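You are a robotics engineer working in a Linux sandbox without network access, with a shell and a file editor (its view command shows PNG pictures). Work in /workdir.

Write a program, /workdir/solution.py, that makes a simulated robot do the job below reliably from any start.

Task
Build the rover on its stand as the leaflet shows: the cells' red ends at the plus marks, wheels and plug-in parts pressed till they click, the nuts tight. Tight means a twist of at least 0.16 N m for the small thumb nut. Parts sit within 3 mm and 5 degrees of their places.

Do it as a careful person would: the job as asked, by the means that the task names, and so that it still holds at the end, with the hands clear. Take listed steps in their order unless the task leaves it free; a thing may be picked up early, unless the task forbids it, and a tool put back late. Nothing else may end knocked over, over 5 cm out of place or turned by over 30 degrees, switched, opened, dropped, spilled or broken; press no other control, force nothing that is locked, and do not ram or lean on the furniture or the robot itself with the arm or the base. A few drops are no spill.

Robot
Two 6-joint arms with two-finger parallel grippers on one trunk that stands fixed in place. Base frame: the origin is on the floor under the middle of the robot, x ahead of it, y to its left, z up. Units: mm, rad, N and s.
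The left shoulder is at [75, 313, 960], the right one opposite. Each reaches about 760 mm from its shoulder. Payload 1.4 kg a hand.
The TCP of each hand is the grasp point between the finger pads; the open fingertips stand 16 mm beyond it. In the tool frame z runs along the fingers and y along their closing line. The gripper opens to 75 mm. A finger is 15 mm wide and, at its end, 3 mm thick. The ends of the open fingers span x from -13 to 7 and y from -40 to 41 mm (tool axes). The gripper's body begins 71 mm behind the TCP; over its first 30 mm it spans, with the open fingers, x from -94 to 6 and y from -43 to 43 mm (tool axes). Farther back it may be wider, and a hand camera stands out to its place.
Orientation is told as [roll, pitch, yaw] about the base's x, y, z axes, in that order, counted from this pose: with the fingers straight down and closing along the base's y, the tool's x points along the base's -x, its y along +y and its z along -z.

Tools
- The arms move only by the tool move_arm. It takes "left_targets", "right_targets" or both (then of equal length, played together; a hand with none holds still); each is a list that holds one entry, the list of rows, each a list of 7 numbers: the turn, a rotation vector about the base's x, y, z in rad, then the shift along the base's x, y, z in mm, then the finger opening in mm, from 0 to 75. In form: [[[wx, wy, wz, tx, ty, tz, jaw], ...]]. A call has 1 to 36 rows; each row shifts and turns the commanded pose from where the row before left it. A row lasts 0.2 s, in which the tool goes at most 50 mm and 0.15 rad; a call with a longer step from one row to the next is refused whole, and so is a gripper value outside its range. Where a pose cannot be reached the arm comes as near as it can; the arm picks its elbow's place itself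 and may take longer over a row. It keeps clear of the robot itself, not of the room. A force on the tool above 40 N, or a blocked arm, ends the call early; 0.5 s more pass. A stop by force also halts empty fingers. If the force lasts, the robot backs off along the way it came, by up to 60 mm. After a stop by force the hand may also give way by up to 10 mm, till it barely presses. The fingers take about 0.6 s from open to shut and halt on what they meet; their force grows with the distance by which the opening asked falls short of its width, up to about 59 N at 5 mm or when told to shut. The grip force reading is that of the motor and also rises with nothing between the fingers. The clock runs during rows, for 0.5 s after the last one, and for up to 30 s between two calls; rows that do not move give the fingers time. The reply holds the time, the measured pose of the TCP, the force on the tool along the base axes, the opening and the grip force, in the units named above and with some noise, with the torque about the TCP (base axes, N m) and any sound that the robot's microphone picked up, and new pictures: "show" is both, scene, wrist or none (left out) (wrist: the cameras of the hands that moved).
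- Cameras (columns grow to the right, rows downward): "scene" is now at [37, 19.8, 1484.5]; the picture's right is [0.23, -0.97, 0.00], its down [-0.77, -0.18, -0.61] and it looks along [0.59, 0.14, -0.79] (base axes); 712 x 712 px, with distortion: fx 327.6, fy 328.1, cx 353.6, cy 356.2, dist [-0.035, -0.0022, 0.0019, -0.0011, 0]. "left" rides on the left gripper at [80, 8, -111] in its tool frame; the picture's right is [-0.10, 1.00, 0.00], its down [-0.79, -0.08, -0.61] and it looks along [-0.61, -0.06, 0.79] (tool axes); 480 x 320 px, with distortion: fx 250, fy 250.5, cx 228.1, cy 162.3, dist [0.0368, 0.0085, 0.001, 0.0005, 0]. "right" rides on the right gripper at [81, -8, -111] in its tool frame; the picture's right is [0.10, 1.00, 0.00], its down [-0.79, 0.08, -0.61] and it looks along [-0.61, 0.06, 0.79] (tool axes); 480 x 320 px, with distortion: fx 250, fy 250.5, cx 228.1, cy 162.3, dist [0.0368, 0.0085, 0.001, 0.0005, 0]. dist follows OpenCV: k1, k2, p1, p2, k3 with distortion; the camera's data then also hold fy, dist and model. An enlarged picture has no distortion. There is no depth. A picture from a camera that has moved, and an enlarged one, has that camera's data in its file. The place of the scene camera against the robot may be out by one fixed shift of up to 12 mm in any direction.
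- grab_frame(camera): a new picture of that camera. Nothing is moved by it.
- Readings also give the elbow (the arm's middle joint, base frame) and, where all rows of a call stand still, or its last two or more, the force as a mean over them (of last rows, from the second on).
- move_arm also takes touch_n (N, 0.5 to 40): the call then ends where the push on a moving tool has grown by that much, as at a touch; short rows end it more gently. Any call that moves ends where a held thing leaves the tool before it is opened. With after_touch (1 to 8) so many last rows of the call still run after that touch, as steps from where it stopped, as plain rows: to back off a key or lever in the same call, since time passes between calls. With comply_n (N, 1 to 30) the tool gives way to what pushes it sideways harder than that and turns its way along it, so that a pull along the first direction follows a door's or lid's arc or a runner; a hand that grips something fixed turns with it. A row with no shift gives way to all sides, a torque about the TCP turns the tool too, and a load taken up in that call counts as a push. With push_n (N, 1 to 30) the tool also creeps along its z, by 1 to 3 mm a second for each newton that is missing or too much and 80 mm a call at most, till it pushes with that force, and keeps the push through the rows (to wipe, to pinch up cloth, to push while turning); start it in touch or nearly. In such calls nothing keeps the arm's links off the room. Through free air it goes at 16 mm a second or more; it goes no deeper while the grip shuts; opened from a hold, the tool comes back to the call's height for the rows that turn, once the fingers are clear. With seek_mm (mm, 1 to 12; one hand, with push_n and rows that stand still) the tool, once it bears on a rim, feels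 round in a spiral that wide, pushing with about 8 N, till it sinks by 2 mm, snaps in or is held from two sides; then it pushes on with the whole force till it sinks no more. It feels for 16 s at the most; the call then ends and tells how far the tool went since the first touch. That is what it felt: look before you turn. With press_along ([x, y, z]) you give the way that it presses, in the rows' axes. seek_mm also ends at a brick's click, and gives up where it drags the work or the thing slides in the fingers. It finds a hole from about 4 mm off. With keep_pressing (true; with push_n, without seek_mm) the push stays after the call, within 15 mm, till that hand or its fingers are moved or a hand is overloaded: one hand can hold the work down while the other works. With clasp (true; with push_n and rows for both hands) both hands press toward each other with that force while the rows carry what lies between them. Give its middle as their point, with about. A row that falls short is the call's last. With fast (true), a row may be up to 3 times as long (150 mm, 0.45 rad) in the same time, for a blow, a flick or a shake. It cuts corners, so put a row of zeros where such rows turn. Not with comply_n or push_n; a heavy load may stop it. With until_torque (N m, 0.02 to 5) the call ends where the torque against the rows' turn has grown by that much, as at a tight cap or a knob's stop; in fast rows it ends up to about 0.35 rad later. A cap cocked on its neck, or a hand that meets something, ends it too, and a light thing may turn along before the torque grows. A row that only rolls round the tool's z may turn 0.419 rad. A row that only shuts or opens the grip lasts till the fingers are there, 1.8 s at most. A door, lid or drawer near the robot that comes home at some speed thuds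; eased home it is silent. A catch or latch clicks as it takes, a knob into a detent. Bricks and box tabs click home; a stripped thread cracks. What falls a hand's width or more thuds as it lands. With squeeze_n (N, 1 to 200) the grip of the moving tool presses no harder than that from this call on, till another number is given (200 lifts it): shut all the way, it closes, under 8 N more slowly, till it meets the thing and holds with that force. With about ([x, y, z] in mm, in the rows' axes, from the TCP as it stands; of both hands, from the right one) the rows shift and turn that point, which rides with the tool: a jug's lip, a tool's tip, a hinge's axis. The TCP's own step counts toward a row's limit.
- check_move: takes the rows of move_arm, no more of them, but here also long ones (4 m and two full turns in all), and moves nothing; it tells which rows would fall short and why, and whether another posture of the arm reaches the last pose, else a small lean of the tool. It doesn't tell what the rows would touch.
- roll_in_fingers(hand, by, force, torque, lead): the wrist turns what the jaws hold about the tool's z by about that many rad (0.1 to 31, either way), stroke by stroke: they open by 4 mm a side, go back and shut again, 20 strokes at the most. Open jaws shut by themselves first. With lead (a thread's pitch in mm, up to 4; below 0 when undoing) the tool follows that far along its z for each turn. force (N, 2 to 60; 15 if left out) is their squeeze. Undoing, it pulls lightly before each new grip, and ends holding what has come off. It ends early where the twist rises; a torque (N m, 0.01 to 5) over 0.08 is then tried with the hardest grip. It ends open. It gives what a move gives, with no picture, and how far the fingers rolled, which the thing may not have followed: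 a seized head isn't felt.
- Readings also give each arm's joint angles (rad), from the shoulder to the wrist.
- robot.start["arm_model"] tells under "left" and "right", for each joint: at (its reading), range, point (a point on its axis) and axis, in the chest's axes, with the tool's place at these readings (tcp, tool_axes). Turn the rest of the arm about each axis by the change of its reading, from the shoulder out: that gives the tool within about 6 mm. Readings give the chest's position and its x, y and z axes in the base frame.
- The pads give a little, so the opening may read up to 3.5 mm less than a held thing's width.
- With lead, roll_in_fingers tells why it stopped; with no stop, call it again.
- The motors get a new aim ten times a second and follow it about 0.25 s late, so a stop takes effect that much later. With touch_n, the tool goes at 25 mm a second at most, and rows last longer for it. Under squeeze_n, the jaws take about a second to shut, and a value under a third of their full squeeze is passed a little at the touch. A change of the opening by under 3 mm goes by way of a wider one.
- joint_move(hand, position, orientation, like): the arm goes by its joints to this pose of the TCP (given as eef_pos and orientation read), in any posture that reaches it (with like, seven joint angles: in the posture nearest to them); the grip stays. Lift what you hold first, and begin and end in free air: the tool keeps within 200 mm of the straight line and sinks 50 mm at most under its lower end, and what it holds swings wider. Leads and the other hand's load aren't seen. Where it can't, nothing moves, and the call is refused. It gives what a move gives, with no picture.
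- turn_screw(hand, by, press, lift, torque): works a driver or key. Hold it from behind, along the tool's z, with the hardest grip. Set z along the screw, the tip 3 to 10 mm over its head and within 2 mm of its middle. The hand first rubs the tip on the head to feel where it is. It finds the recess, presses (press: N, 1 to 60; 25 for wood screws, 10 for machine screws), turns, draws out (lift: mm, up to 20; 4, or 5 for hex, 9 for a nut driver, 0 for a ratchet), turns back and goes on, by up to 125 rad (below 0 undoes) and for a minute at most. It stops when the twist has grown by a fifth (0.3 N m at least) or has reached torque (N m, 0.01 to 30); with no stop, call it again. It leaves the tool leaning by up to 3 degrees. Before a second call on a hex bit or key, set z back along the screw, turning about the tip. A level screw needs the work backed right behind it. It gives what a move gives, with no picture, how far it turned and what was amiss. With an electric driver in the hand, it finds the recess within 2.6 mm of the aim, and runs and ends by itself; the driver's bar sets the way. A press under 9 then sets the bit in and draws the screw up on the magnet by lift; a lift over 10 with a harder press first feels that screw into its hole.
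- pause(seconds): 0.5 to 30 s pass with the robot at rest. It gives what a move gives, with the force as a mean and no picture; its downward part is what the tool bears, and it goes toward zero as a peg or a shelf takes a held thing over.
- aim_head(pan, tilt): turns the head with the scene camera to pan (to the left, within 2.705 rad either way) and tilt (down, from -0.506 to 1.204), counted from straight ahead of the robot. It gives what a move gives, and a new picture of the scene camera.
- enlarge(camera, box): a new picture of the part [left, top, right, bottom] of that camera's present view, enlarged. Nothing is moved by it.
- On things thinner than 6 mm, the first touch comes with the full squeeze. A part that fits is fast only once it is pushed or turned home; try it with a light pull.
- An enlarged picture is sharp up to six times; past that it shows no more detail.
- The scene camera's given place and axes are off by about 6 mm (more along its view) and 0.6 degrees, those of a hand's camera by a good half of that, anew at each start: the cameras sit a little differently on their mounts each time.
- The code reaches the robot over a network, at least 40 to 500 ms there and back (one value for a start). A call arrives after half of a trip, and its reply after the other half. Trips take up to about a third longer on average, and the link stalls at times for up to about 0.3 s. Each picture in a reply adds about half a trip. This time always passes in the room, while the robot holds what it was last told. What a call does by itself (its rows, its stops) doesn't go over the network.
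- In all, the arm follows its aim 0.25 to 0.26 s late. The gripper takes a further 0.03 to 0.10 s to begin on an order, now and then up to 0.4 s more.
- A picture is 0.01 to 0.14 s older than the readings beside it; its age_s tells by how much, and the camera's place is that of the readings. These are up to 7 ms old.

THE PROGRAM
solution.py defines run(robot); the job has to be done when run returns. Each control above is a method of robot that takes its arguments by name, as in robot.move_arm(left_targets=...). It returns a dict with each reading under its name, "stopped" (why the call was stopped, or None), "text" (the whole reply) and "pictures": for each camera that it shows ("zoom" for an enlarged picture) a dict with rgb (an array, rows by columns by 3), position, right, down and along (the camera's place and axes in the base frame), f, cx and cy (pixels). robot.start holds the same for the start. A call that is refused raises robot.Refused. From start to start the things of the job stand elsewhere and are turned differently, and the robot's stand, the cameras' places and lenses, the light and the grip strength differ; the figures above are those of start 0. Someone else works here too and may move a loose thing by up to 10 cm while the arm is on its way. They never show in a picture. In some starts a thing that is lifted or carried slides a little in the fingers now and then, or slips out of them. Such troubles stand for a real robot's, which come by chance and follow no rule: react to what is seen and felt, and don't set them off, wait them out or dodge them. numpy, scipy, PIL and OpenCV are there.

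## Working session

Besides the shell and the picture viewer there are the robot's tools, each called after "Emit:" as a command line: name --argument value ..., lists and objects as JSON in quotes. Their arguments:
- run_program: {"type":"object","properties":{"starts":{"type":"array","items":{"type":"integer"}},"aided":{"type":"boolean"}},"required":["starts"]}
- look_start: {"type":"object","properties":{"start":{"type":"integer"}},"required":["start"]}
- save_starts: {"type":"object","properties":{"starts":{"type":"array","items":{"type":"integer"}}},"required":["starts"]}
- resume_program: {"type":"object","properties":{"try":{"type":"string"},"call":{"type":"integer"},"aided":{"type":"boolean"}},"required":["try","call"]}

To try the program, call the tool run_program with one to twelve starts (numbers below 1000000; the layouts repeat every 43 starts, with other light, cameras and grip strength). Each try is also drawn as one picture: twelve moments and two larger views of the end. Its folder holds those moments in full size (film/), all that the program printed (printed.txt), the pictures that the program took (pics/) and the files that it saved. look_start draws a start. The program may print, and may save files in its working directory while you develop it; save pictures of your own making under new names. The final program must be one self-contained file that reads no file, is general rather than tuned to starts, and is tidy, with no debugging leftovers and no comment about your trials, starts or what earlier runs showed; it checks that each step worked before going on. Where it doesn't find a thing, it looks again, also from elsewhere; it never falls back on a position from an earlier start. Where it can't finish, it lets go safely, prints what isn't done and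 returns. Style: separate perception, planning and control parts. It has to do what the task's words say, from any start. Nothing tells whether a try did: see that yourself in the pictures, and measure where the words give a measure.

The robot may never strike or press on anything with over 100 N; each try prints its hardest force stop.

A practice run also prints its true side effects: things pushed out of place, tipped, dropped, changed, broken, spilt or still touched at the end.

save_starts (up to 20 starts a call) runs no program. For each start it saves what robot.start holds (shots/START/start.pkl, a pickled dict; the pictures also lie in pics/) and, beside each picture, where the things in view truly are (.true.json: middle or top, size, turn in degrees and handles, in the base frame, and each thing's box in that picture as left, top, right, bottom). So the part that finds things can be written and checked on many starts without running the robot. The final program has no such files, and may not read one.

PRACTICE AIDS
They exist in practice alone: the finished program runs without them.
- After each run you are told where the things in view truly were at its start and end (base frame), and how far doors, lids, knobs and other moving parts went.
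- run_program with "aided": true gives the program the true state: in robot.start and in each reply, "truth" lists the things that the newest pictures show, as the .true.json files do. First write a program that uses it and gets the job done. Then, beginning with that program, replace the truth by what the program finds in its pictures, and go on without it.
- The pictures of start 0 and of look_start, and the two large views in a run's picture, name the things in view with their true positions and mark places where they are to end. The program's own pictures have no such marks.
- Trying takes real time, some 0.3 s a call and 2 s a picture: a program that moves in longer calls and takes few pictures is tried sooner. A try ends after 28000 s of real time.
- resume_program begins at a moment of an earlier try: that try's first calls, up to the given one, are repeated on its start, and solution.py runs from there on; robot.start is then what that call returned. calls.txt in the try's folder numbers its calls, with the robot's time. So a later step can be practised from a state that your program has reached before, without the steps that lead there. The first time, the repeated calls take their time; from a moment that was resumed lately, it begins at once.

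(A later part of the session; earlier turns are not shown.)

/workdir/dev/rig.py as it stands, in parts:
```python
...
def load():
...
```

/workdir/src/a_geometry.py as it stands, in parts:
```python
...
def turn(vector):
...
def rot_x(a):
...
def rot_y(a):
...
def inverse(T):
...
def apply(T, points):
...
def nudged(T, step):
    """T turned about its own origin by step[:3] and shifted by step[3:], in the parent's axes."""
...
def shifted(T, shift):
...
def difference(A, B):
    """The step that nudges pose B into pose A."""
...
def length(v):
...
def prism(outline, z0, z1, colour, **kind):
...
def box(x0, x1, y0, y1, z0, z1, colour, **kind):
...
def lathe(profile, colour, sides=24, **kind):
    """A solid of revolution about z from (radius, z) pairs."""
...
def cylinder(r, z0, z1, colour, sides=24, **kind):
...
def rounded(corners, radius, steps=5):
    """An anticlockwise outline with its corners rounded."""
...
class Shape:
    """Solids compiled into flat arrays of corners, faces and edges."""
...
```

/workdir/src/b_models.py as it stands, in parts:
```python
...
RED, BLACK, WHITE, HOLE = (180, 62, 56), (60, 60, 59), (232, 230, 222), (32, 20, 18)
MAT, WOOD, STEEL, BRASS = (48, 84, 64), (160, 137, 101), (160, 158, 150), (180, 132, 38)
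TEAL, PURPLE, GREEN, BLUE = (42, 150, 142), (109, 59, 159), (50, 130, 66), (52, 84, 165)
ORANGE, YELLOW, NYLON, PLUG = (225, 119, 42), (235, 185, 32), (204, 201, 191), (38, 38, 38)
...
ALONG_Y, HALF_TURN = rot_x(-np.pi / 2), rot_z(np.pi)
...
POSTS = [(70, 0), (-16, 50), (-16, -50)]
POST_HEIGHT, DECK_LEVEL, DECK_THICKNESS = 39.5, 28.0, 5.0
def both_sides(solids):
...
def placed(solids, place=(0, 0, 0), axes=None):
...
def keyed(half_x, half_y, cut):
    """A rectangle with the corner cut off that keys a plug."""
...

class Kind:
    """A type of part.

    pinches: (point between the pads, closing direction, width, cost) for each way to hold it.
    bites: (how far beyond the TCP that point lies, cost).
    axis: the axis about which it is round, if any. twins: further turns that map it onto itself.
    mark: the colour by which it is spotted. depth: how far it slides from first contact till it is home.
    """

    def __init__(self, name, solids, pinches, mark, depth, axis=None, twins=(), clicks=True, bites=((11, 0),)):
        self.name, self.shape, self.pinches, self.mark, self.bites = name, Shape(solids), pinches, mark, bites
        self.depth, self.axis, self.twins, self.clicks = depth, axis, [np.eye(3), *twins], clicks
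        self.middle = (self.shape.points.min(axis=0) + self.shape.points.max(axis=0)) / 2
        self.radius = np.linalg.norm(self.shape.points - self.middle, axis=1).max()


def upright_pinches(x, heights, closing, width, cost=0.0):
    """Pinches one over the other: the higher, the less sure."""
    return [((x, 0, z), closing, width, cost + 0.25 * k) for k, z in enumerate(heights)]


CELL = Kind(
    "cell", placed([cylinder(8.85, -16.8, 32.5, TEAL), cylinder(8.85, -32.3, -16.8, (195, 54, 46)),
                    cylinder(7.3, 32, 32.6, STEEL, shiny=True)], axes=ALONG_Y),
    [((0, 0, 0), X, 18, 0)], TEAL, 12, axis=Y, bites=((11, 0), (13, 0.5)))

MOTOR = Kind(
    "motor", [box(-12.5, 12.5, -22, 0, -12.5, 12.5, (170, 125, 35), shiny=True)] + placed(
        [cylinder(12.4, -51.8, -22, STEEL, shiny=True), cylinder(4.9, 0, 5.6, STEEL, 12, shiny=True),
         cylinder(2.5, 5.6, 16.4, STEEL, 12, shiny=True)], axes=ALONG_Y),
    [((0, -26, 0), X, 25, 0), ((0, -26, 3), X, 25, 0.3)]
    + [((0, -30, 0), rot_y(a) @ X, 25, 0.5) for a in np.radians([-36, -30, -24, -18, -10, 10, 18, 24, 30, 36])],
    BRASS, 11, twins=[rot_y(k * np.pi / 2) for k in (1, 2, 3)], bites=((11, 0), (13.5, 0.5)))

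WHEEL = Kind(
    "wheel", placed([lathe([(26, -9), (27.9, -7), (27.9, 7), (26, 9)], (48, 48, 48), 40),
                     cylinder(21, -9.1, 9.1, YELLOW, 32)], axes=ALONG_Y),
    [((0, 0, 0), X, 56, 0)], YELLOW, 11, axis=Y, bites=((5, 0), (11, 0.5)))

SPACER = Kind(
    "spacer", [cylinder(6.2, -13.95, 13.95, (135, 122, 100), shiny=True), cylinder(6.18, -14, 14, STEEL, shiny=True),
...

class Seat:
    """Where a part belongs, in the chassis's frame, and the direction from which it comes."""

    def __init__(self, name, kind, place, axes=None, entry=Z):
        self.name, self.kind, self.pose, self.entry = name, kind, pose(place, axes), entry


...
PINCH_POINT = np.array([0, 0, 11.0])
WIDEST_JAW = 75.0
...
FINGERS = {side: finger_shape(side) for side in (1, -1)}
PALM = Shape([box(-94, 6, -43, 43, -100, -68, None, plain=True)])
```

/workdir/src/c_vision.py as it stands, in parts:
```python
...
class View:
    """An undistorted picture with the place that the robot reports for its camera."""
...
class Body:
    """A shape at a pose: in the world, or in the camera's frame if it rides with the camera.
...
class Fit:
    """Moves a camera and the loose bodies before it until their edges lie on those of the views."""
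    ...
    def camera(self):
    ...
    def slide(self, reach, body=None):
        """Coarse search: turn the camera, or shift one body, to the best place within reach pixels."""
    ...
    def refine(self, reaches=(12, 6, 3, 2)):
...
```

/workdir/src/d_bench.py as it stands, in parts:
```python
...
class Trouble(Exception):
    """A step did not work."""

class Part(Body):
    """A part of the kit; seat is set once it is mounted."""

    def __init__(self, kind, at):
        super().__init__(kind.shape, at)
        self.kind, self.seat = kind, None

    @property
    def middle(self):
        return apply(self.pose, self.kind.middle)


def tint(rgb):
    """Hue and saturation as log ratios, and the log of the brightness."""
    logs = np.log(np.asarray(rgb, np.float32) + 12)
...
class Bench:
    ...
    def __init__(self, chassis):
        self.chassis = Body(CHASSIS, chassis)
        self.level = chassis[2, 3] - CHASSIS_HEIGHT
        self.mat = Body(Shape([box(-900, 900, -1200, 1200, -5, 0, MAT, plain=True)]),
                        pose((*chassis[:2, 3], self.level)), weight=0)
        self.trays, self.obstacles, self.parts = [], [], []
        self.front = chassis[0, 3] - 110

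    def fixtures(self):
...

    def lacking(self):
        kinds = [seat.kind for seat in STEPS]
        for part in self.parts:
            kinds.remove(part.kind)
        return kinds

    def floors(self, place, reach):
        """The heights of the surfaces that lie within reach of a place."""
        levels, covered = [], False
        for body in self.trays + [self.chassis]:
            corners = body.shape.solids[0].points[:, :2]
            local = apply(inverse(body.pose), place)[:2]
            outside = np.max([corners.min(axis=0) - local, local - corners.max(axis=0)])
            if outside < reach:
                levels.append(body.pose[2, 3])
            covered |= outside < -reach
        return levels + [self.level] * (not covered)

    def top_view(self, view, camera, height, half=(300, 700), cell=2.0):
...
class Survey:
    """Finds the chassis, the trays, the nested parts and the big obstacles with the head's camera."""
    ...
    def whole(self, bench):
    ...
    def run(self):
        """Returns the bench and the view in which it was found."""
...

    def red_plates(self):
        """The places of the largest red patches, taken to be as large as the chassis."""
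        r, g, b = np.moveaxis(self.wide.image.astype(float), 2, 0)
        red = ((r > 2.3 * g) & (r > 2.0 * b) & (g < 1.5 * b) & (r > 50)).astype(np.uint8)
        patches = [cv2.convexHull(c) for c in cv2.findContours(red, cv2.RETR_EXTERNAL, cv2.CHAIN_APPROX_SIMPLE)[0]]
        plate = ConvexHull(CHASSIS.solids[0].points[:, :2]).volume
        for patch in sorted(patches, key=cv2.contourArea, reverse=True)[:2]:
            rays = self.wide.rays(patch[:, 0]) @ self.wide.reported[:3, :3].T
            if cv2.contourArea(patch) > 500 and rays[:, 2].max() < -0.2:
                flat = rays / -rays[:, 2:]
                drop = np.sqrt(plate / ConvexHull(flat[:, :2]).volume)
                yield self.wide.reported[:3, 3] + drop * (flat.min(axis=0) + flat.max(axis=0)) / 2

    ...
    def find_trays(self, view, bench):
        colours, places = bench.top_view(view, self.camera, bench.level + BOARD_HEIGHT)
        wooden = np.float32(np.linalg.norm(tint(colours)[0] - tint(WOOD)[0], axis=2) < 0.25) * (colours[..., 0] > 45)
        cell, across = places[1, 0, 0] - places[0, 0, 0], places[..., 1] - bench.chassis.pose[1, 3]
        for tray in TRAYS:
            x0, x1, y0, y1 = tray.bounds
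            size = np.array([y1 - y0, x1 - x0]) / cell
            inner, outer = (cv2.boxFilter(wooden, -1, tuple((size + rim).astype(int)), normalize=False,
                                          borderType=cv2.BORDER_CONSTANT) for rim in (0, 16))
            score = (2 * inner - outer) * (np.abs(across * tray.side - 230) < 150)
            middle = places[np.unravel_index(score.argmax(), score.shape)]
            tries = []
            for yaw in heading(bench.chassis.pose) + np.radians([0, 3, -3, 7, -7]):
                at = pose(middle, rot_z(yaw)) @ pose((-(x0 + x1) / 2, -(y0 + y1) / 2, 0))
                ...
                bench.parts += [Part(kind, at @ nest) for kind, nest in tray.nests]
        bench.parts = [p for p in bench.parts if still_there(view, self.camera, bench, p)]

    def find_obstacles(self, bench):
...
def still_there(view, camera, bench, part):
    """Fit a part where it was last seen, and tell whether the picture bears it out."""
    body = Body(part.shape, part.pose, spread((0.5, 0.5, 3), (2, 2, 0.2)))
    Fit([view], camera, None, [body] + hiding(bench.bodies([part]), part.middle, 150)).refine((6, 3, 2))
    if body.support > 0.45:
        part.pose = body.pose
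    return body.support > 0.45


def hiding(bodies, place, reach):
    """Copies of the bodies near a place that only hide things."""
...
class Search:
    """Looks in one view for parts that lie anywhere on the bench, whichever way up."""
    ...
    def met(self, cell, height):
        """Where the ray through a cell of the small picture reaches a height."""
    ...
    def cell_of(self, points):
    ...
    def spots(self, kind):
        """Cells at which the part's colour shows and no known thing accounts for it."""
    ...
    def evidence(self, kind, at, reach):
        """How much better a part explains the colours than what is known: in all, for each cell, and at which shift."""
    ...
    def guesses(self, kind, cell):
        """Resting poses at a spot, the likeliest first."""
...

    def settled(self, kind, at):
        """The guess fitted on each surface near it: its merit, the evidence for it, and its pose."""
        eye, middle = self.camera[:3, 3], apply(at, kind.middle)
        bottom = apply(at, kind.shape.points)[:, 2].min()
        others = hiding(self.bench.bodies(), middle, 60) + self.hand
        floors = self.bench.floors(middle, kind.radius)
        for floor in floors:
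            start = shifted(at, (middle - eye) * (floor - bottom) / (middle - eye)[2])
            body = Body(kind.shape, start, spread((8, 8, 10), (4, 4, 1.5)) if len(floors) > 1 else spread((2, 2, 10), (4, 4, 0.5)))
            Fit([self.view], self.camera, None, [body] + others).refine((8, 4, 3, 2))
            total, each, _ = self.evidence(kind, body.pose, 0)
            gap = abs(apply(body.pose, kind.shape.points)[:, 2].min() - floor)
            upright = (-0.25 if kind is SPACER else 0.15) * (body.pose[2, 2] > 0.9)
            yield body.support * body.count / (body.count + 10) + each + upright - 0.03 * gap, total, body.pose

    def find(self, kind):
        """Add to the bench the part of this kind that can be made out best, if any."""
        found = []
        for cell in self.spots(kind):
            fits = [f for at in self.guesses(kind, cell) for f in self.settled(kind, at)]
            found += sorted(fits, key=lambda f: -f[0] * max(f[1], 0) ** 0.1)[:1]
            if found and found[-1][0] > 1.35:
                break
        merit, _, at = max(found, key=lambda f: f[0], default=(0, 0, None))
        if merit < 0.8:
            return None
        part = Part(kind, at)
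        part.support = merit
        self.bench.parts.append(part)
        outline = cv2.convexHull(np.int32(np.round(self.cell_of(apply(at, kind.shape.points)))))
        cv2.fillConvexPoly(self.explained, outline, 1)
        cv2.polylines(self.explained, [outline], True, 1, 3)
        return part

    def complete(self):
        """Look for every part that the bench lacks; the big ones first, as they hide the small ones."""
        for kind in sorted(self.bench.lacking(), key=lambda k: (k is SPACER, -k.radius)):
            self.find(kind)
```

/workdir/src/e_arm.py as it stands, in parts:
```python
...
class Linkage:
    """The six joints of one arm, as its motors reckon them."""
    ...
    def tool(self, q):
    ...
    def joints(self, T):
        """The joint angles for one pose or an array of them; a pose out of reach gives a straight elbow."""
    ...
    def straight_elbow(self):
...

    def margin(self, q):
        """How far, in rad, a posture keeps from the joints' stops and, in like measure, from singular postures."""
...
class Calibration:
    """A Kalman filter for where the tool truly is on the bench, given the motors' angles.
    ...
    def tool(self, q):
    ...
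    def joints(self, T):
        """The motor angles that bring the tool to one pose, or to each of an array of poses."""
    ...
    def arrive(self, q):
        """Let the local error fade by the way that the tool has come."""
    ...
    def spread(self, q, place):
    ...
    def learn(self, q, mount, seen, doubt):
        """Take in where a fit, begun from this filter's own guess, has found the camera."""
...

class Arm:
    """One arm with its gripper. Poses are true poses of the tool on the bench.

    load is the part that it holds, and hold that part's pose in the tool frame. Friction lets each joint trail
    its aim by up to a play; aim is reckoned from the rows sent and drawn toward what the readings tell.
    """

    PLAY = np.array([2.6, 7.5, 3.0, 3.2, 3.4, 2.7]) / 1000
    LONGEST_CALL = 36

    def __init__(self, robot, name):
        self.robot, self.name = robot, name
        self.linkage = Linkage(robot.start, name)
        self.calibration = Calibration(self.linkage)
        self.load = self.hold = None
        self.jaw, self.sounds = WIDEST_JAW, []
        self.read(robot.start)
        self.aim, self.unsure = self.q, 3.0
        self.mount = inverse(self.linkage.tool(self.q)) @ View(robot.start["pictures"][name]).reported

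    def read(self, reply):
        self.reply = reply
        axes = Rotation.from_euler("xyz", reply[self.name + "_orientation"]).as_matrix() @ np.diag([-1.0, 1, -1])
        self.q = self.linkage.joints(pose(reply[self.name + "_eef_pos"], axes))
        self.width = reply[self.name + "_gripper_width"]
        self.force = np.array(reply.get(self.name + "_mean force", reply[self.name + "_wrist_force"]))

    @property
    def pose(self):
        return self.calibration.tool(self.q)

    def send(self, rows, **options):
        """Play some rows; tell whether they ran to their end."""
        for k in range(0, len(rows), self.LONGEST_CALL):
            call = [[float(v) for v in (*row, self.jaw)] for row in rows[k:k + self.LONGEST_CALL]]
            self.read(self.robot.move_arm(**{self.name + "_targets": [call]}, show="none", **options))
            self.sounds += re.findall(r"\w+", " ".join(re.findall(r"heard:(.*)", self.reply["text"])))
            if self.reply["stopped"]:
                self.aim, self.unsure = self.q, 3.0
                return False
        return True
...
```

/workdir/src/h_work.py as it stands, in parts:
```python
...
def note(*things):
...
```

View /workdir/tmp/a.png

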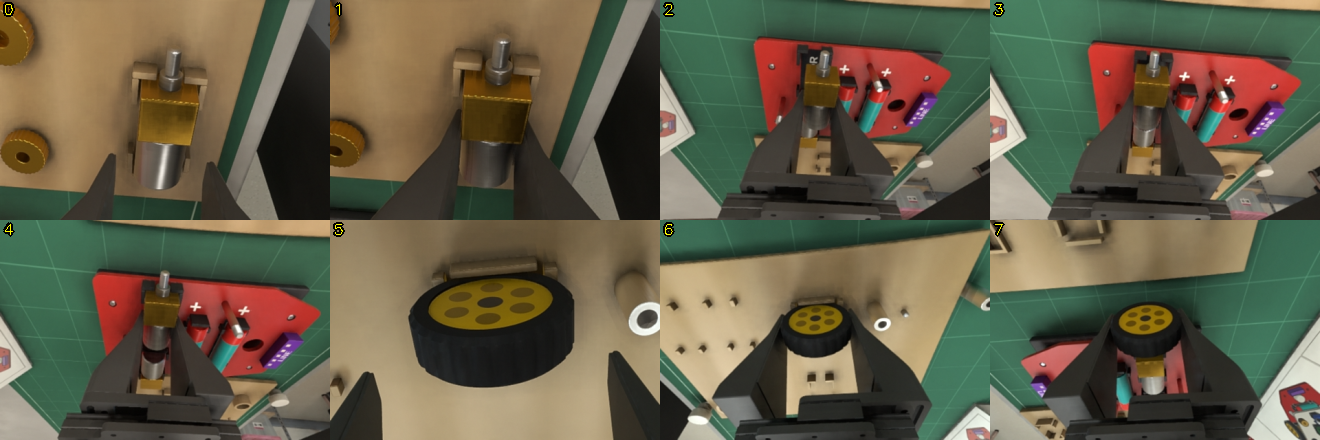

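```bash
cd /workdir; cp -r src tmp/src_v1; python3 - <<'E'
import re
def sub(f,a,b,n=1):
    s=open(f).read(); assert a in s,(f,a); open(f,'w').write(s.replace(a,b,n))
f='src/b_models.py'
s=open(f).read()
i,j=s.index('class Kind:'),s.index('class Seat:')
s=s[:i]+'''class Kind:
    """A type of part.

    pinches: (point between the pads, closing direction, width, cost) for each way to hold it.
    bites: (how far beyond the TCP that point lies, cost).
    axis: the axis about which it is round, if any. twins: further turns that map it onto itself.
    mark: the colour by which it is spotted. depth: how far it slides from first contact till it is home.
    push: the force in N with which it is first pressed, if it has to click.
    """

    def __init__(self, name, solids, pinches, mark, depth, push=0, axis=None, twins=(), bites=((11, 0), (13.5, 0.9))):
        self.name, self.shape, self.pinches, self.mark, self.bites = name, Shape(solids), pinches, mark, bites
        self.depth, self.push, self.axis, self.twins = depth, push, axis, [np.eye(3), *twins]
        self.middle = (self.shape.points.min(axis=0) + self.shape.points.max(axis=0)) / 2
        self.radius = np.linalg.norm(self.shape.points - self.middle, axis=1).max()


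def upright_pinches(x, heights, closing, width, cost=0.0):
    """Pinches one over the other: the higher, the less sure."""
    return [((x, 0, z), closing, width, cost + 0.25 * k) for k, z in enumerate(heights)]


CELL = Kind(
    "cell", placed([cylinder(8.85, -16.8, 32.5, TEAL), cylinder(8.85, -32.3, -16.8, (195, 54, 46)),
                    cylinder(7.3, 32, 32.6, STEEL, shiny=True)], axes=ALONG_Y),
    [((0, 0, 0), X, 18, 0), ((0, 11, 0), X, 18, 1.2), ((0, -11, 0), X, 18, 1.2), ((0, 0, 0), Y, 65, 2)],
    TEAL, 12, push=16, axis=Y, bites=((11, 0), (13, 0.5)))

MOTOR = Kind(
    "motor", [box(-12.5, 12.5, -22, 0, -12.5, 12.5, (170, 125, 35), shiny=True)] + placed(
        [cylinder(12.4, -51.8, -22, STEEL, shiny=True), cylinder(4.9, 0, 5.6, STEEL, 12, shiny=True),
         cylinder(2.5, 5.6, 16.4, STEEL, 12, shiny=True)], axes=ALONG_Y),
    [((0, -26, 0), X, 25, 0), ((0, -26, 3), X, 25, 0.3)]
    + [((0, -30, 0), rot_y(a) @ X, 25, 0.5) for a in np.radians([-36, -30, -24, -18, -10, 10, 18, 24, 30, 36])],
    BRASS, 11, twins=[rot_y(k * np.pi / 2) for k in (1, 2, 3)], bites=((11, 0), (13.5, 0.5)))

WHEEL = Kind(
    "wheel", placed([lathe([(26, -9), (27.9, -7), (27.9, 7), (26, 9)], (48, 48, 48), 40),
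                     cylinder(21, -9.1, 9.1, YELLOW, 32)], axes=ALONG_Y),
    [((0, 0, 0), X, 56, 0), ((0, 3, 0), X, 56, 1), ((0, -3, 0), X, 56, 1), ((0, 0, 20), Y, 18, 2)],
    YELLOW, 11, push=10, axis=Y, twins=[HALF_TURN], bites=((5, 0), (11, 0.5)))

SPACER = Kind(
    "spacer", [cylinder(6.2, -13.95, 13.95, (135, 122, 100), shiny=True), cylinder(6.18, -14, 14, STEEL, shiny=True),
               cylinder(3.3, -14.05, 14.05, (58, 55, 48), 16)],
    upright_pinches(0, (5, 8), X, 12) + [((3, 0, 0), Z, 28, 0.5)], STEEL, POST_HEIGHT, axis=Z, twins=[rot_x(np.pi)],
    bites=((9, 0), (11.5, 0.1), (14, 0.8)))

NUT = Kind(
    "nut", [cylinder(11.1, -6.5, 6.5, BRASS, shiny=True), cylinder(3.3, -6.55, 6.55, (60, 40, 15), 16)],
    upright_pinches(0, (1.5, 3, 4.5), X, 22.5) + [((4, 0, 0), Z, 13, 2)], BRASS, POST_HEIGHT - DECK_LEVEL - DECK_THICKNESS,
    axis=Z, twins=[rot_x(np.pi)])

DECK = Kind(
    "deck", [prism(rounded([(84, -62), (84, 62), (-44, 62), (-44, -62)], 8), 0, DECK_THICKNESS, NYLON),
             prism(keyed(16.5, 21.6, 7), 5, 15, PLUG).at((20.2, 0, 0)), prism(keyed(8.5, 12.6, 6.4), 5, 15, PLUG).at((-28.7, 0, 0)),
             cylinder(9.45, 5, 15, PLUG).at((62.2, -41, 0))]
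    + [cylinder(3.3, -0.05, 5.05, (58, 55, 48), 16).at((x, y, 0)) for x, y in POSTS],
    upright_pinches(20.2, (12.5, 14), Y, 43.2) + upright_pinches(20.2, (12.5, 14), X, 33, 0.1)
    + upright_pinches(-26.5, (12.5, 14), Y, 25.2, 1.5),
    NYLON, POST_HEIGHT - DECK_LEVEL)

LINE_SENSOR = Kind(
    "line sensor", [prism(keyed(4, 18, 3.3), 0, 9.5, PLUG), box(-6.9, 6.9, -22.9, 22.9, 9.5, 20.2, PURPLE)]
    + [box(1.6, 4.9, y - 1.65, y + 1.65, 20.2, 20.3, WHITE) for y in (-16, -8, 0, 8, 16)],
    upright_pinches(0, (16.5, 18), X, 14) + upright_pinches(0, (16.5, 18), Y, 46, 0.2)
    + [((x, 0, z), Y, 46, 1) for x in (-3.5, 3.5) for z in (12, 17)] + [((0, 0, 12), X, 14, 1)], PURPLE, 9.5, push=14)

CASTER = Kind(
    "caster", [lathe([(4, 0), (6, 2), (7.3, 4.5)], STEEL, 16, plain=True, shiny=True), cylinder(10, 4.5, 14.5, NYLON),
               lathe([(13.4, 14.5), (13.4, 25.5), (12.7, 26.2)], NYLON, 32)],
    upright_pinches(0, (21, 22.5, 24), X, 27) + [((0, 0, 13.1), Z, 26.2, 1.5)], NYLON, 14.5, push=13, axis=Z)

MODULE = Kind(
    "control module", [prism(keyed(13, 18, 4.5), 0, 7.2, PLUG), box(-16.9, 16.9, -21.9, 21.9, 7.2, 16.5, GREEN),
                       box(-3.9, 10, -2.8, 11.1, 16.5, 17.7, BLACK), box(-5.3, 11.6, -4.3, 12.5, 16.5, 16.8, STEEL, shiny=True),
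                       box(6.7, 15.6, -15.9, -7.9, 16.5, 19.3, STEEL, shiny=True),
                       box(-3.9, 0.2, -13.9, -9.9, 16.5, 18.4, (195, 54, 46))],
    upright_pinches(0, (13.5, 15), Y, 44) + upright_pinches(0, (13.5, 15), X, 34, 0.1) + [((0, 0, 10), Y, 44, 1)],
    GREEN, 7.2, push=16)

RANGER = Kind(
    "distance sensor", [prism(keyed(5, 10, 3.3), 0, 7.2, PLUG), box(-8.9, 8.9, -12.7, 12.7, 7.2, 14.4, BLUE),
                        box(3.1, 6, -21.8, 21.8, 15, 34.7, BLUE)]
    + both_sides(placed([cylinder(7.9, -7.85, 3.1, STEEL, shiny=True), cylinder(6.25, -7.95, -7.85, PLUG)],
                        (0, 12.5, 25.4), rot_y(np.pi / 2))),
    upright_pinches(2.5, (23, 27), Y, 43.6) + [((-1, 0, 25.4), Y, 43.6, 1)], BLUE, 7.2, push=16)

BEACON = Kind(
    "beacon", [cylinder(6.5, 0, 7, PLUG), cylinder(10.6, 7, 11.8, PLUG),
               lathe([(10.4, 11.8), (10.4, 23.8), (9.7, 26.4), (7.8, 28.3), (5.2, 29)], ORANGE)],
    upright_pinches(0, (17, 20), X, 21) + [((0, 0, 14.5), Z, 29, 1.5)], ORANGE, 7, push=16, axis=Z)


'''+s[j:]
open(f,'w').write(s)

f='src/d_bench.py'
sub(f,'''class Part(Body):
    """A part of the kit; seat is set once it is mounted."""

    def __init__(self, kind, at):
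        super().__init__(kind.shape, at)
        self.kind, self.seat = kind, None
''','''class Part(Body):
    """A part of the kit.

    seat is set once it is mounted. A level part rests flat on one surface; a rough one has only been made out from afar.
    """

    def __init__(self, kind, at, level=True, rough=False, merit=0.0):
        super().__init__(kind.shape, at)
        self.kind, self.seat, self.level, self.rough, self.merit = kind, None, level, rough, merit

    @property
    def freedom(self):
        return spread((1, 1, 4), (3, 3, 0.7)) if self.level else spread(6, 3)
''')
sub(f,'''        self.trays, self.obstacles, self.parts = [], [], []''','''        self.trays, self.obstacles, self.parts, self.refuted = [], [], [], []''')
sub(f,'''    def lacking(self):''','''    def filled(self, seat):
        return any(p.seat is seat for p in self.parts)

    def lose(self, part):
        self.parts.remove(part)
        if part.rough:
            self.refuted.append(part)

    def lacking(self):''')
sub(f,'''        for body in self.trays + [self.chassis]:
            corners = body.shape.solids[0].points[:, :2]
            local = apply(inverse(body.pose), place)[:2]
            outside = np.max([corners.min(axis=0) - local, local - corners.max(axis=0)])
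            if outside < reach:
                levels.append(body.pose[2, 3])
            covered |= outside < -reach
        return levels + [self.level] * (not covered)
''','''        for body in [p for p in self.parts if p.kind is DECK] + [self.chassis] + self.trays:
            corners = body.shape.solids[0].points
            local = apply(inverse(body.pose), place)[:2]
            outside = np.max([corners.min(axis=0)[:2] - local, local - corners.max(axis=0)[:2]])
            if outside < reach and not covered:
                levels.append(body.pose[2, 3] + corners[:, 2].max())
            covered |= outside < -reach
        return levels + [self.level] * (not covered)
''')
sub(f,'''    def red_plates(self):''','''    def again(self, bench):
        """A new view of the bench, from which the loose parts that have gone are struck off."""
        view = self.whole(bench)
        self.camera = Fit([view], self.camera, spread(0.1, 1), bench.fixtures()).refine((6, 3, 2)).camera
        bench.parts = [p for p in bench.parts if p.seat or still_there(view, self.camera, bench, p).support > 0.3]
        return view

    def red_plates(self):''')
sub(f,'''        bench.parts = [p for p in bench.parts if still_there(view, self.camera, bench, p)]
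''','''        fits = [still_there(view, self.camera, bench, p) for p in bench.parts]
        bench.parts = [Part(p.kind, fit.pose) for p, fit in zip(bench.parts, fits) if fit.support > 0.45]
''')
sub(f,'''    """Fit a part where it was last seen, and tell whether the picture bears it out."""''','''    """A part fitted where it was last seen."""''')
sub(f,'''    if body.support > 0.45:
        part.pose = body.pose
    return body.support > 0.45
''','''    return body
''')
s=open(f).read()
i=s.index('    def settled(self, kind, at):')
s=s[:i]+'''    def settled(self, kind, at):
        """The guess fitted as lying level on each surface near it, and as leaning if things are near."""
        eye, middle = self.camera[:3, 3], apply(at, kind.middle)
        bottom = apply(at, kind.shape.points)[:, 2].min()
        others = hiding(self.bench.bodies(), middle, 60) + self.hand
        floors = self.bench.floors(middle, kind.radius)
        crowded = len(floors) > 1 or floors[0] > self.bench.level + 1
        for floor, level in itertools.product(floors, (True, False)):
            if not level and not (len(floors) > 1 or crowded and self.hand):
                continue
            start = shifted(at, (middle - eye) * (floor - bottom) / (middle - eye)[2])
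            body = Body(kind.shape, start, spread((1.5, 1.5, 10), (4, 4, 0.5)) if level else spread(10, (4, 4, 2)))
            Fit([self.view], self.camera, None, [body] + others).refine((8, 4, 3, 2))
            total, each, _ = self.evidence(kind, body.pose, 0)
            gap = abs(apply(body.pose, kind.shape.points)[:, 2].min() - floor)
            borne = min(abs(floor - f) for f in self.bench.floors(apply(body.pose, kind.middle), 2)) < 1
            upright = (-0.25 * (not self.hand) if kind is SPACER else 0.15) * (body.pose[2, 2] > 0.9)
            merit = body.support * body.count / (body.count + 10) + each + upright - 0.03 * gap
            yield total, Part(kind, body.pose, level, True, merit - (0.06 if not level else 0 if borne else 0.3))

    def candidates(self, kind, wanted=lambda place: True):
        """The ways in which the best spot can be read as a part of this kind, the likeliest first."""
        found = [[]]
        for cell in self.spots(kind):
            if wanted(self.met(cell, self.bench.level + 15)):
                fits = [f for at in self.guesses(kind, cell) for f in self.settled(kind, at)]
                found.append([p for total, p in sorted(fits, key=lambda f: -f[1].merit * max(f[0], 0) ** 0.1) if p.merit > 0.8])
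                if found[-1] and found[-1][0].merit > 1.35:
                    break
        return max(found, key=lambda parts: parts[0].merit if parts else 0)

    def complete(self):
        """Look for every part that the bench lacks; the big ones first, as they hide the small ones."""
        for kind in sorted(self.bench.lacking(), key=lambda k: (k is SPACER, -k.radius)):
            refuted = [p.middle for p in self.bench.refuted if p.kind is kind]
            for part in self.candidates(kind, lambda place: all(length(place - r) > 20 for r in refuted))[:1]:
                self.bench.parts.append(part)
                outline = cv2.convexHull(np.int32(np.round(self.cell_of(apply(part.pose, kind.shape.points)))))
                cv2.fillConvexPoly(self.explained, outline, 1)
                cv2.polylines(self.explained, [outline], True, 1, 3)
                note("found", kind.name, part.middle, part.pose[2, 2], part.level, part.merit)
'''
open(f,'w').write(s)

f='src/e_arm.py'
s=open(f).read()
i=s.index('class Arm:')
s=s[:i]+'''class Arm:
    """One arm with its gripper. Poses are true poses of the tool on the bench.

    load is the part that it holds, and hold that part's pose in the tool frame. Friction lets each joint trail
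    its aim by up to a play; aim is reckoned from the rows sent and drawn toward what the readings tell.
    shunned lists tool poses that have not worked, each with a cost.
    """

    PLAY = np.array([2.6, 7.5, 3.0, 3.2, 3.4, 2.7]) / 1000
    LONGEST_CALL = 36

    def __init__(self, robot, name):
        self.robot, self.name = robot, name
        self.linkage = Linkage(robot.start, name)
        self.calibration = Calibration(self.linkage)
        self.load = self.hold = self.held_width = self.halt = None
        self.jaw, self.sounds, self.shunned = WIDEST_JAW, [], []
        self.read(robot.start)
        self.aim = self.target = self.q
        self.unsure = 3.0
        self.mount = inverse(self.linkage.tool(self.q)) @ View(robot.start["pictures"][name]).reported

    def read(self, reply):
        self.sounds += re.findall(r"\\w+", " ".join(re.findall(r"heard:(.*)", reply["text"])))
        if self.name + "_eef_pos" in reply:
            axes = Rotation.from_euler("xyz", reply[self.name + "_orientation"]).as_matrix() @ np.diag([-1.0, 1, -1])
            self.q = self.linkage.joints(pose(reply[self.name + "_eef_pos"], axes))
            self.width = reply[self.name + "_gripper_width"]

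    @property
    def pose(self):
        return self.calibration.tool(self.q)

    def send(self, rows, **options):
        """Play some rows; tell whether they ran to their end, and else note why not in halt."""
        for k in range(0, len(rows), self.LONGEST_CALL):
            call = [[float(v) for v in (*row, self.jaw)] for row in rows[k:k + self.LONGEST_CALL]]
            reply = self.robot.move_arm(**{self.name + "_targets": [call]}, show="none", **options)
            self.read(reply)
            self.halt = reply["stopped"] or ("the pose is out of reach" if "out of reach" in reply["text"] else None)
            if self.halt:
                self.aim, self.unsure = self.q, 3.0
            if self.load is not None and self.width < self.held_width - 5:
                self.aim, self.unsure = self.q, 3.0
                raise Trouble(f"the {self.load.kind.name} slipped out of the fingers")
            if self.halt:
                return False
        return True

    def follow(self, path, pause=0, rest=0, free=True, **options):
        """Lead the joints through a path, each one's aim ahead of it by its play, with still rows before and after."""
        path, rows = np.array([self.q, *map(self.linkage.within_reach, path)]), []
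        leads = self.PLAY * np.tanh((path - path[np.maximum(np.arange(len(path)) - 4, 0)]) / 0.002)
        last, self.target = self.linkage.tool(self.aim), path[-1]
        for q in (path + leads)[1:]:
            aim = self.linkage.tool(q)
            step = difference(aim, last)
            n = int(max(length(step[:3]) / 0.147, length(step[3:]) / 48)) + 1
            rows += [step / n] * n
            last, self.aim = aim, q
        if not self.send([np.zeros(6)] * pause + rows + [np.zeros(6)] * rest, **options):
            return False
        self.unsure += 0.1 + 4 * length(self.q - path[0])
        if free:
            self.take_stock()
        return True

    def take_stock(self):
        """In free air, the way by which the arm has missed its target tells how its aim lies."""
        self.aim = self.aim + (self.q - self.target) * self.unsure / (1 + self.unsure)
        self.unsure /= 1 + self.unsure

    def move(self, path, **options):
        """Follow a path that has to run to its end."""
        if not self.follow(path, **options):
            raise Trouble(f"the {self.name} arm was stopped: {self.halt}")

    def line(self, goal, pace, start=None):
        """Joint angles along the straight way to a pose, pace mm apart."""
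        start = self.pose if start is None else start
        step = difference(goal, start)
        n = int(max(length(step[3:]), 40 * pace * length(step[:3]) / min(pace / 3, 4)) / pace) + 1
        return [self.calibration.joints(nudged(start, step * k / n)) for k in range(1, n + 1)]

    def sweep(self, goal, start=None):
        """Joint angles evenly spaced from one posture to another."""
        start = self.q if start is None else start
        n = int(np.max(np.abs(goal - start) * [13, 13, 9, 7, 7, 7])) + 1
        return list(np.linspace(start, goal, n + 1)[1:])

    def go(self, goal, pace, **options):
        self.move(self.line(goal, pace), **options)

    def settle(self, goal, way, within, tries=4):
        """Bring the tool near a pose in free air; a miss along one way counts for less."""
        for _ in range(tries):
            miss = difference(goal, self.pose)
            if length(miss[3:] - 0.6 * way * (way @ miss[3:])) < within and length(miss[:3]) < 0.012:
                return
            self.go(goal, 5)

    def grip(self, opening, squeeze=200, rest=0):
        self.jaw = float(np.clip(opening, 0, WIDEST_JAW))
        self.send([np.zeros(6)] * (1 + rest), squeeze_n=squeeze)

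    def can_reach(self, tools):
        """Ask the robot whether its own body lets the tool pass through some poses."""
        postures = [self.q] + [self.linkage.within_reach(self.calibration.joints(T)) for T in tools]
        path = [self.linkage.tool(q) for q in [*np.linspace(*postures[:2], 10), *postures[2:]]]
        rows = [[float(v) for v in (*difference(b, a), self.jaw)] for a, b in zip(path, path[1:])]
        text = self.robot.check_move(**{self.name + "_targets": [rows]})["text"]
        short = re.search(r"fall short: rows? ([\\d, ]+)", text)
        return short is None or max(map(int, re.findall(r"\\d+", short.group(1)))) < 9
'''
open(f,'w').write(s)
sub(f,'''    def margin(self, q):''','''    def within_reach(self, q):
        low, high = (self.ranges + [0.012, -0.012]).T
        low[2] = self.straight_elbow() + 0.15
        return np.clip(q, low, high)

    def margin(self, q):''')
sub(f,'''n = int(max(length(step[3:]), 40 * pace * length(step[:3]) / min(pace / 3, 4)) / pace) + 1''','''n = int(max(length(step[3:]), 150 * length(step[:3])) / pace) + 1''')
E
cat > src/f_eyes.py <<'E'
from e_arm import *


# ======================================================================
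# Perception: looking with the hands' cameras
# ======================================================================

def spun_like(kind, at, like):
    """The pose of a part, spun about its axis if it is round, so that it comes nearest to another pose."""
    if kind.axis is None:
        return at
    tilt = Rotation.align_vectors([at[:3, :3] @ kind.axis], [like[:3, :3] @ kind.axis])[0].as_matrix()
    return pose(at[:3, 3], tilt @ like[:3, :3])


def hand_bodies(arm, frame, riding, weight=0):
    """The fingers and the palm; frame is the tool's pose."""
    return [Body(FINGERS[s], frame @ pose((0, s * arm.width / 2, 0)), riding=riding, weight=weight)
            for s in (1, -1)] + [Body(PALM, frame, riding=riding, weight=0)]


class Sight:
    """What a hand's camera shows now, with an enlargement round one part. It also teaches the arm where it is."""

    def __init__(self, arm, bench, part=None):
        self.arm, self.bench, self.part = arm, bench, part
        if arm.load is not None:
            arm.load.pose = arm.pose @ arm.hold
        self.views = [self.picture(arm.robot.grab_frame(camera=arm.name), arm.name)]
        if part is not None:
            self.enlarge(part)
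        arm.calibration.arrive(arm.q)
        self.hand = hand_bodies(arm, inverse(arm.mount), True)
        self.sure = self.place_camera()
        self.camera = arm.pose @ arm.mount

    def picture(self, reply, name):
        self.arm.read(reply)
        return View(reply["pictures"][name])

    def enlarge(self, part):
        seen = apply(inverse(self.arm.pose @ self.arm.mount) @ part.pose, part.shape.points)
        pixels, size = self.views[0].pixels(seen), self.views[0].size
        span = size * np.clip(np.max((np.ptp(pixels, axis=0) + 50) / size), 0.33, 0.6)
        corner = np.clip((pixels.min(axis=0) + pixels.max(axis=0) - span) / 2, 0, size - span)
        reply = self.arm.robot.enlarge(camera=self.arm.name, box=[int(v) for v in (*corner, *(corner + span))])
        self.views[1:] = [self.picture(reply, "zoom")]

    def place_camera(self):
        """Fit the camera to the known things; tell whether they bear it out."""
        arm, bench = self.arm, self.bench
        guess = arm.pose @ arm.mount
        expected = arm.calibration.spread(arm.q, guess[:3, 3])
        bodies = [Body(b.shape, b.pose, weight=b.weight) for b in bench.fixtures()] + self.hand
        bodies += [Body(p.shape, p.pose, weight=0 if p is self.part or p.rough else 0.5) for p in bench.parts if p is not arm.load]
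        if arm.load is not None:
            bodies.append(Body(arm.load.shape, inverse(arm.mount) @ arm.hold, riding=True, weight=0))
        reach = 1.8 * self.views[0].f * np.sqrt(np.trace(expected[:3, :3]) + np.trace(expected[3:, 3:]) / 200 ** 2)
        for widen in (1, 3):
            coarse = Fit(self.views[:1], guess, expected * widen ** 2, bodies)
            coarse.slide(np.clip(reach * widen, 10, 45)).refine((16, 12, 6) if reach * widen > 16 else (8, 4))
            fit = Fit(self.views, guess, expected * widen ** 2, bodies)
            fit.eye.pose = coarse.camera
            fit.refine((5, 3, 2))
            if fit.eye.support > 0.45 and fit.eye.count > 40:
                note("  look", arm.name[0], difference(fit.camera, guess), fit.eye.support, fit.eye.count)
                arm.calibration.learn(arm.q, arm.mount, fit.camera, fit.eye.doubt)
                return True
        note("  look FAILED", arm.name[0], difference(fit.camera, guess), fit.eye.support, fit.eye.count)
        return False

    def fit(self, at, freedom, reaches=(8, 4)):
        """The part's body, fitted from a pose within some freedom."""
        kind = self.part.kind
        body = Body(kind.shape, at, freedom)
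        bodies = [body] + hiding(self.bench.bodies([self.part]), apply(at, kind.middle), 120) + self.hand
        fit = Fit(self.views, self.camera, None, bodies)
        Fit(self.views[:1], self.camera, None, bodies).refine(reaches)
        fit.refine((6, 4, 3, 2))
        body.pose = spun_like(kind, body.pose, at)
        return body

    def search(self):
        """A search in this view, for which the part in question is not on the bench."""
        bench = copy.copy(self.bench)
        bench.parts = [p for p in bench.parts if p is not self.part]
        return Search(self.views[0], self.camera, bench, self.hand)


class Eyes:
    """Keeps the bench, the held parts and the arms' calibrations up to date."""

    BACKDROP = Shape([box(-3000, 3000, -3000, 3000, 1000, 1001, (125, 120, 100), plain=True, shiny=True)])

    def __init__(self, robot):
        self.survey = Survey(robot)
        self.bench, view = self.survey.run()
        Search(view, self.survey.camera, self.bench).complete()

    def review(self):
        """Go over the bench again with the head's camera."""
        view = self.survey.again(self.bench)
        Search(view, self.survey.camera, self.bench).complete()

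    def look(self, arm, part=None):
        return Sight(arm, self.bench, part)

    def find_mount(self, arm, doubt):
        """Tell from the fingers where the camera sits on the hand; returns the doubt that is left."""
        view = View(arm.robot.grab_frame(camera=arm.name)["pictures"][arm.name])
        bodies = hand_bodies(arm, np.eye(4), False, 1) + [Body(self.BACKDROP, arm.mount, weight=0)]
        fit = Fit([view], arm.mount, doubt, bodies).refine((20, 12, 6, 3))
        if fit.eye.support < 0.5:
            return doubt
        arm.mount = fit.camera
        return 2 * fit.eye.doubt

    def locate(self, arm, part):
        """Note how a loose part lies, searching round its last place if need be."""
        sight = self.look(arm, part)
        readings = [(sight.fit(part.pose, part.freedom), part.level)]
        if part.rough or readings[0][0].support < 0.6:
            others = sight.search().candidates(part.kind, lambda place: length((place - part.middle)[:2]) < 140)[:5]
            if others and length(others[0].middle - part.middle) > 12:
                sight.enlarge(others[0])
            readings += [(sight.fit(p.pose, p.freedom), p.level) for p in others]
        body, level = max(readings, key=lambda r: r[0].support + 0.06 * r[1] + 0.03 * (r is readings[0]))
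        note("locate", part.kind.name, difference(body.pose, part.pose), level, [round(r[0].support, 2) for r in readings], body.count)
        if body.support < (0.5 if part.rough else 0.4):
            self.bench.lose(part)
            raise Trouble(f"the {part.kind.name} is not where it was")
        part.pose, part.level, part.rough = body.pose, level, False

    def see_grasped(self, arm, part):
        """Note how a part sits in the fingers that have just shut on it."""
        freedom = spread((1.5, 1.5, 2), (1.5, 1.5, 0.4)) if part.level else spread(4, 1.5)
        body = self.look(arm, part).fit(part.pose, freedom)
        note("grasped", difference(body.pose, part.pose), body.support, body.count)
        if body.support > 0.3:
            part.pose = body.pose
        arm.load, arm.hold, arm.held_width = part, inverse(arm.pose) @ part.pose, arm.width

    def see_load(self, arm):
        """Note where the hand and its load are; the load may have slid or swung between the pads."""
        sight = self.look(arm, arm.load)
        if not sight.sure:
            raise Trouble(f"the {arm.name} hand's camera does not make out the bench")
        kind, at = arm.load.kind, arm.pose @ arm.hold
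        body = sight.fit(at, spread(0.6, 0.35))
        change = difference(body.pose, at)
        if body.support < 0.6 or length(change[3:]) > 0.7 or length(change[:3]) > 0.025:
            pinch, freedom = apply(arm.pose, PINCH_POINT), spread((1.5, 8, 1.5), (3, 0.4, 3), arm.pose)
            swings = [pose(pinch, turn(arm.pose[:3, 1] * a)) @ pose(-pinch) for a in (0, -0.25, 0.25)[:1 if body.support > 0.6 else 3]]
            slid = max((sight.fit(swing @ at, freedom, (16, 8, 4)) for swing in swings), key=lambda b: b.support)
            note("  slid?", change, body.support, difference(slid.pose, at), slid.support)
            if slid.support > body.support - 0.02:
                body = slid
        note("hold", difference(inverse(arm.pose) @ body.pose, arm.hold), body.support, body.count)
        if body.support < 0.3 and body.count > 30:
            raise Trouble(f"the {kind.name} is not made out in the fingers")
        arm.load.pose, arm.hold = body.pose, inverse(arm.pose) @ body.pose
E
```

```text
(no output)
```

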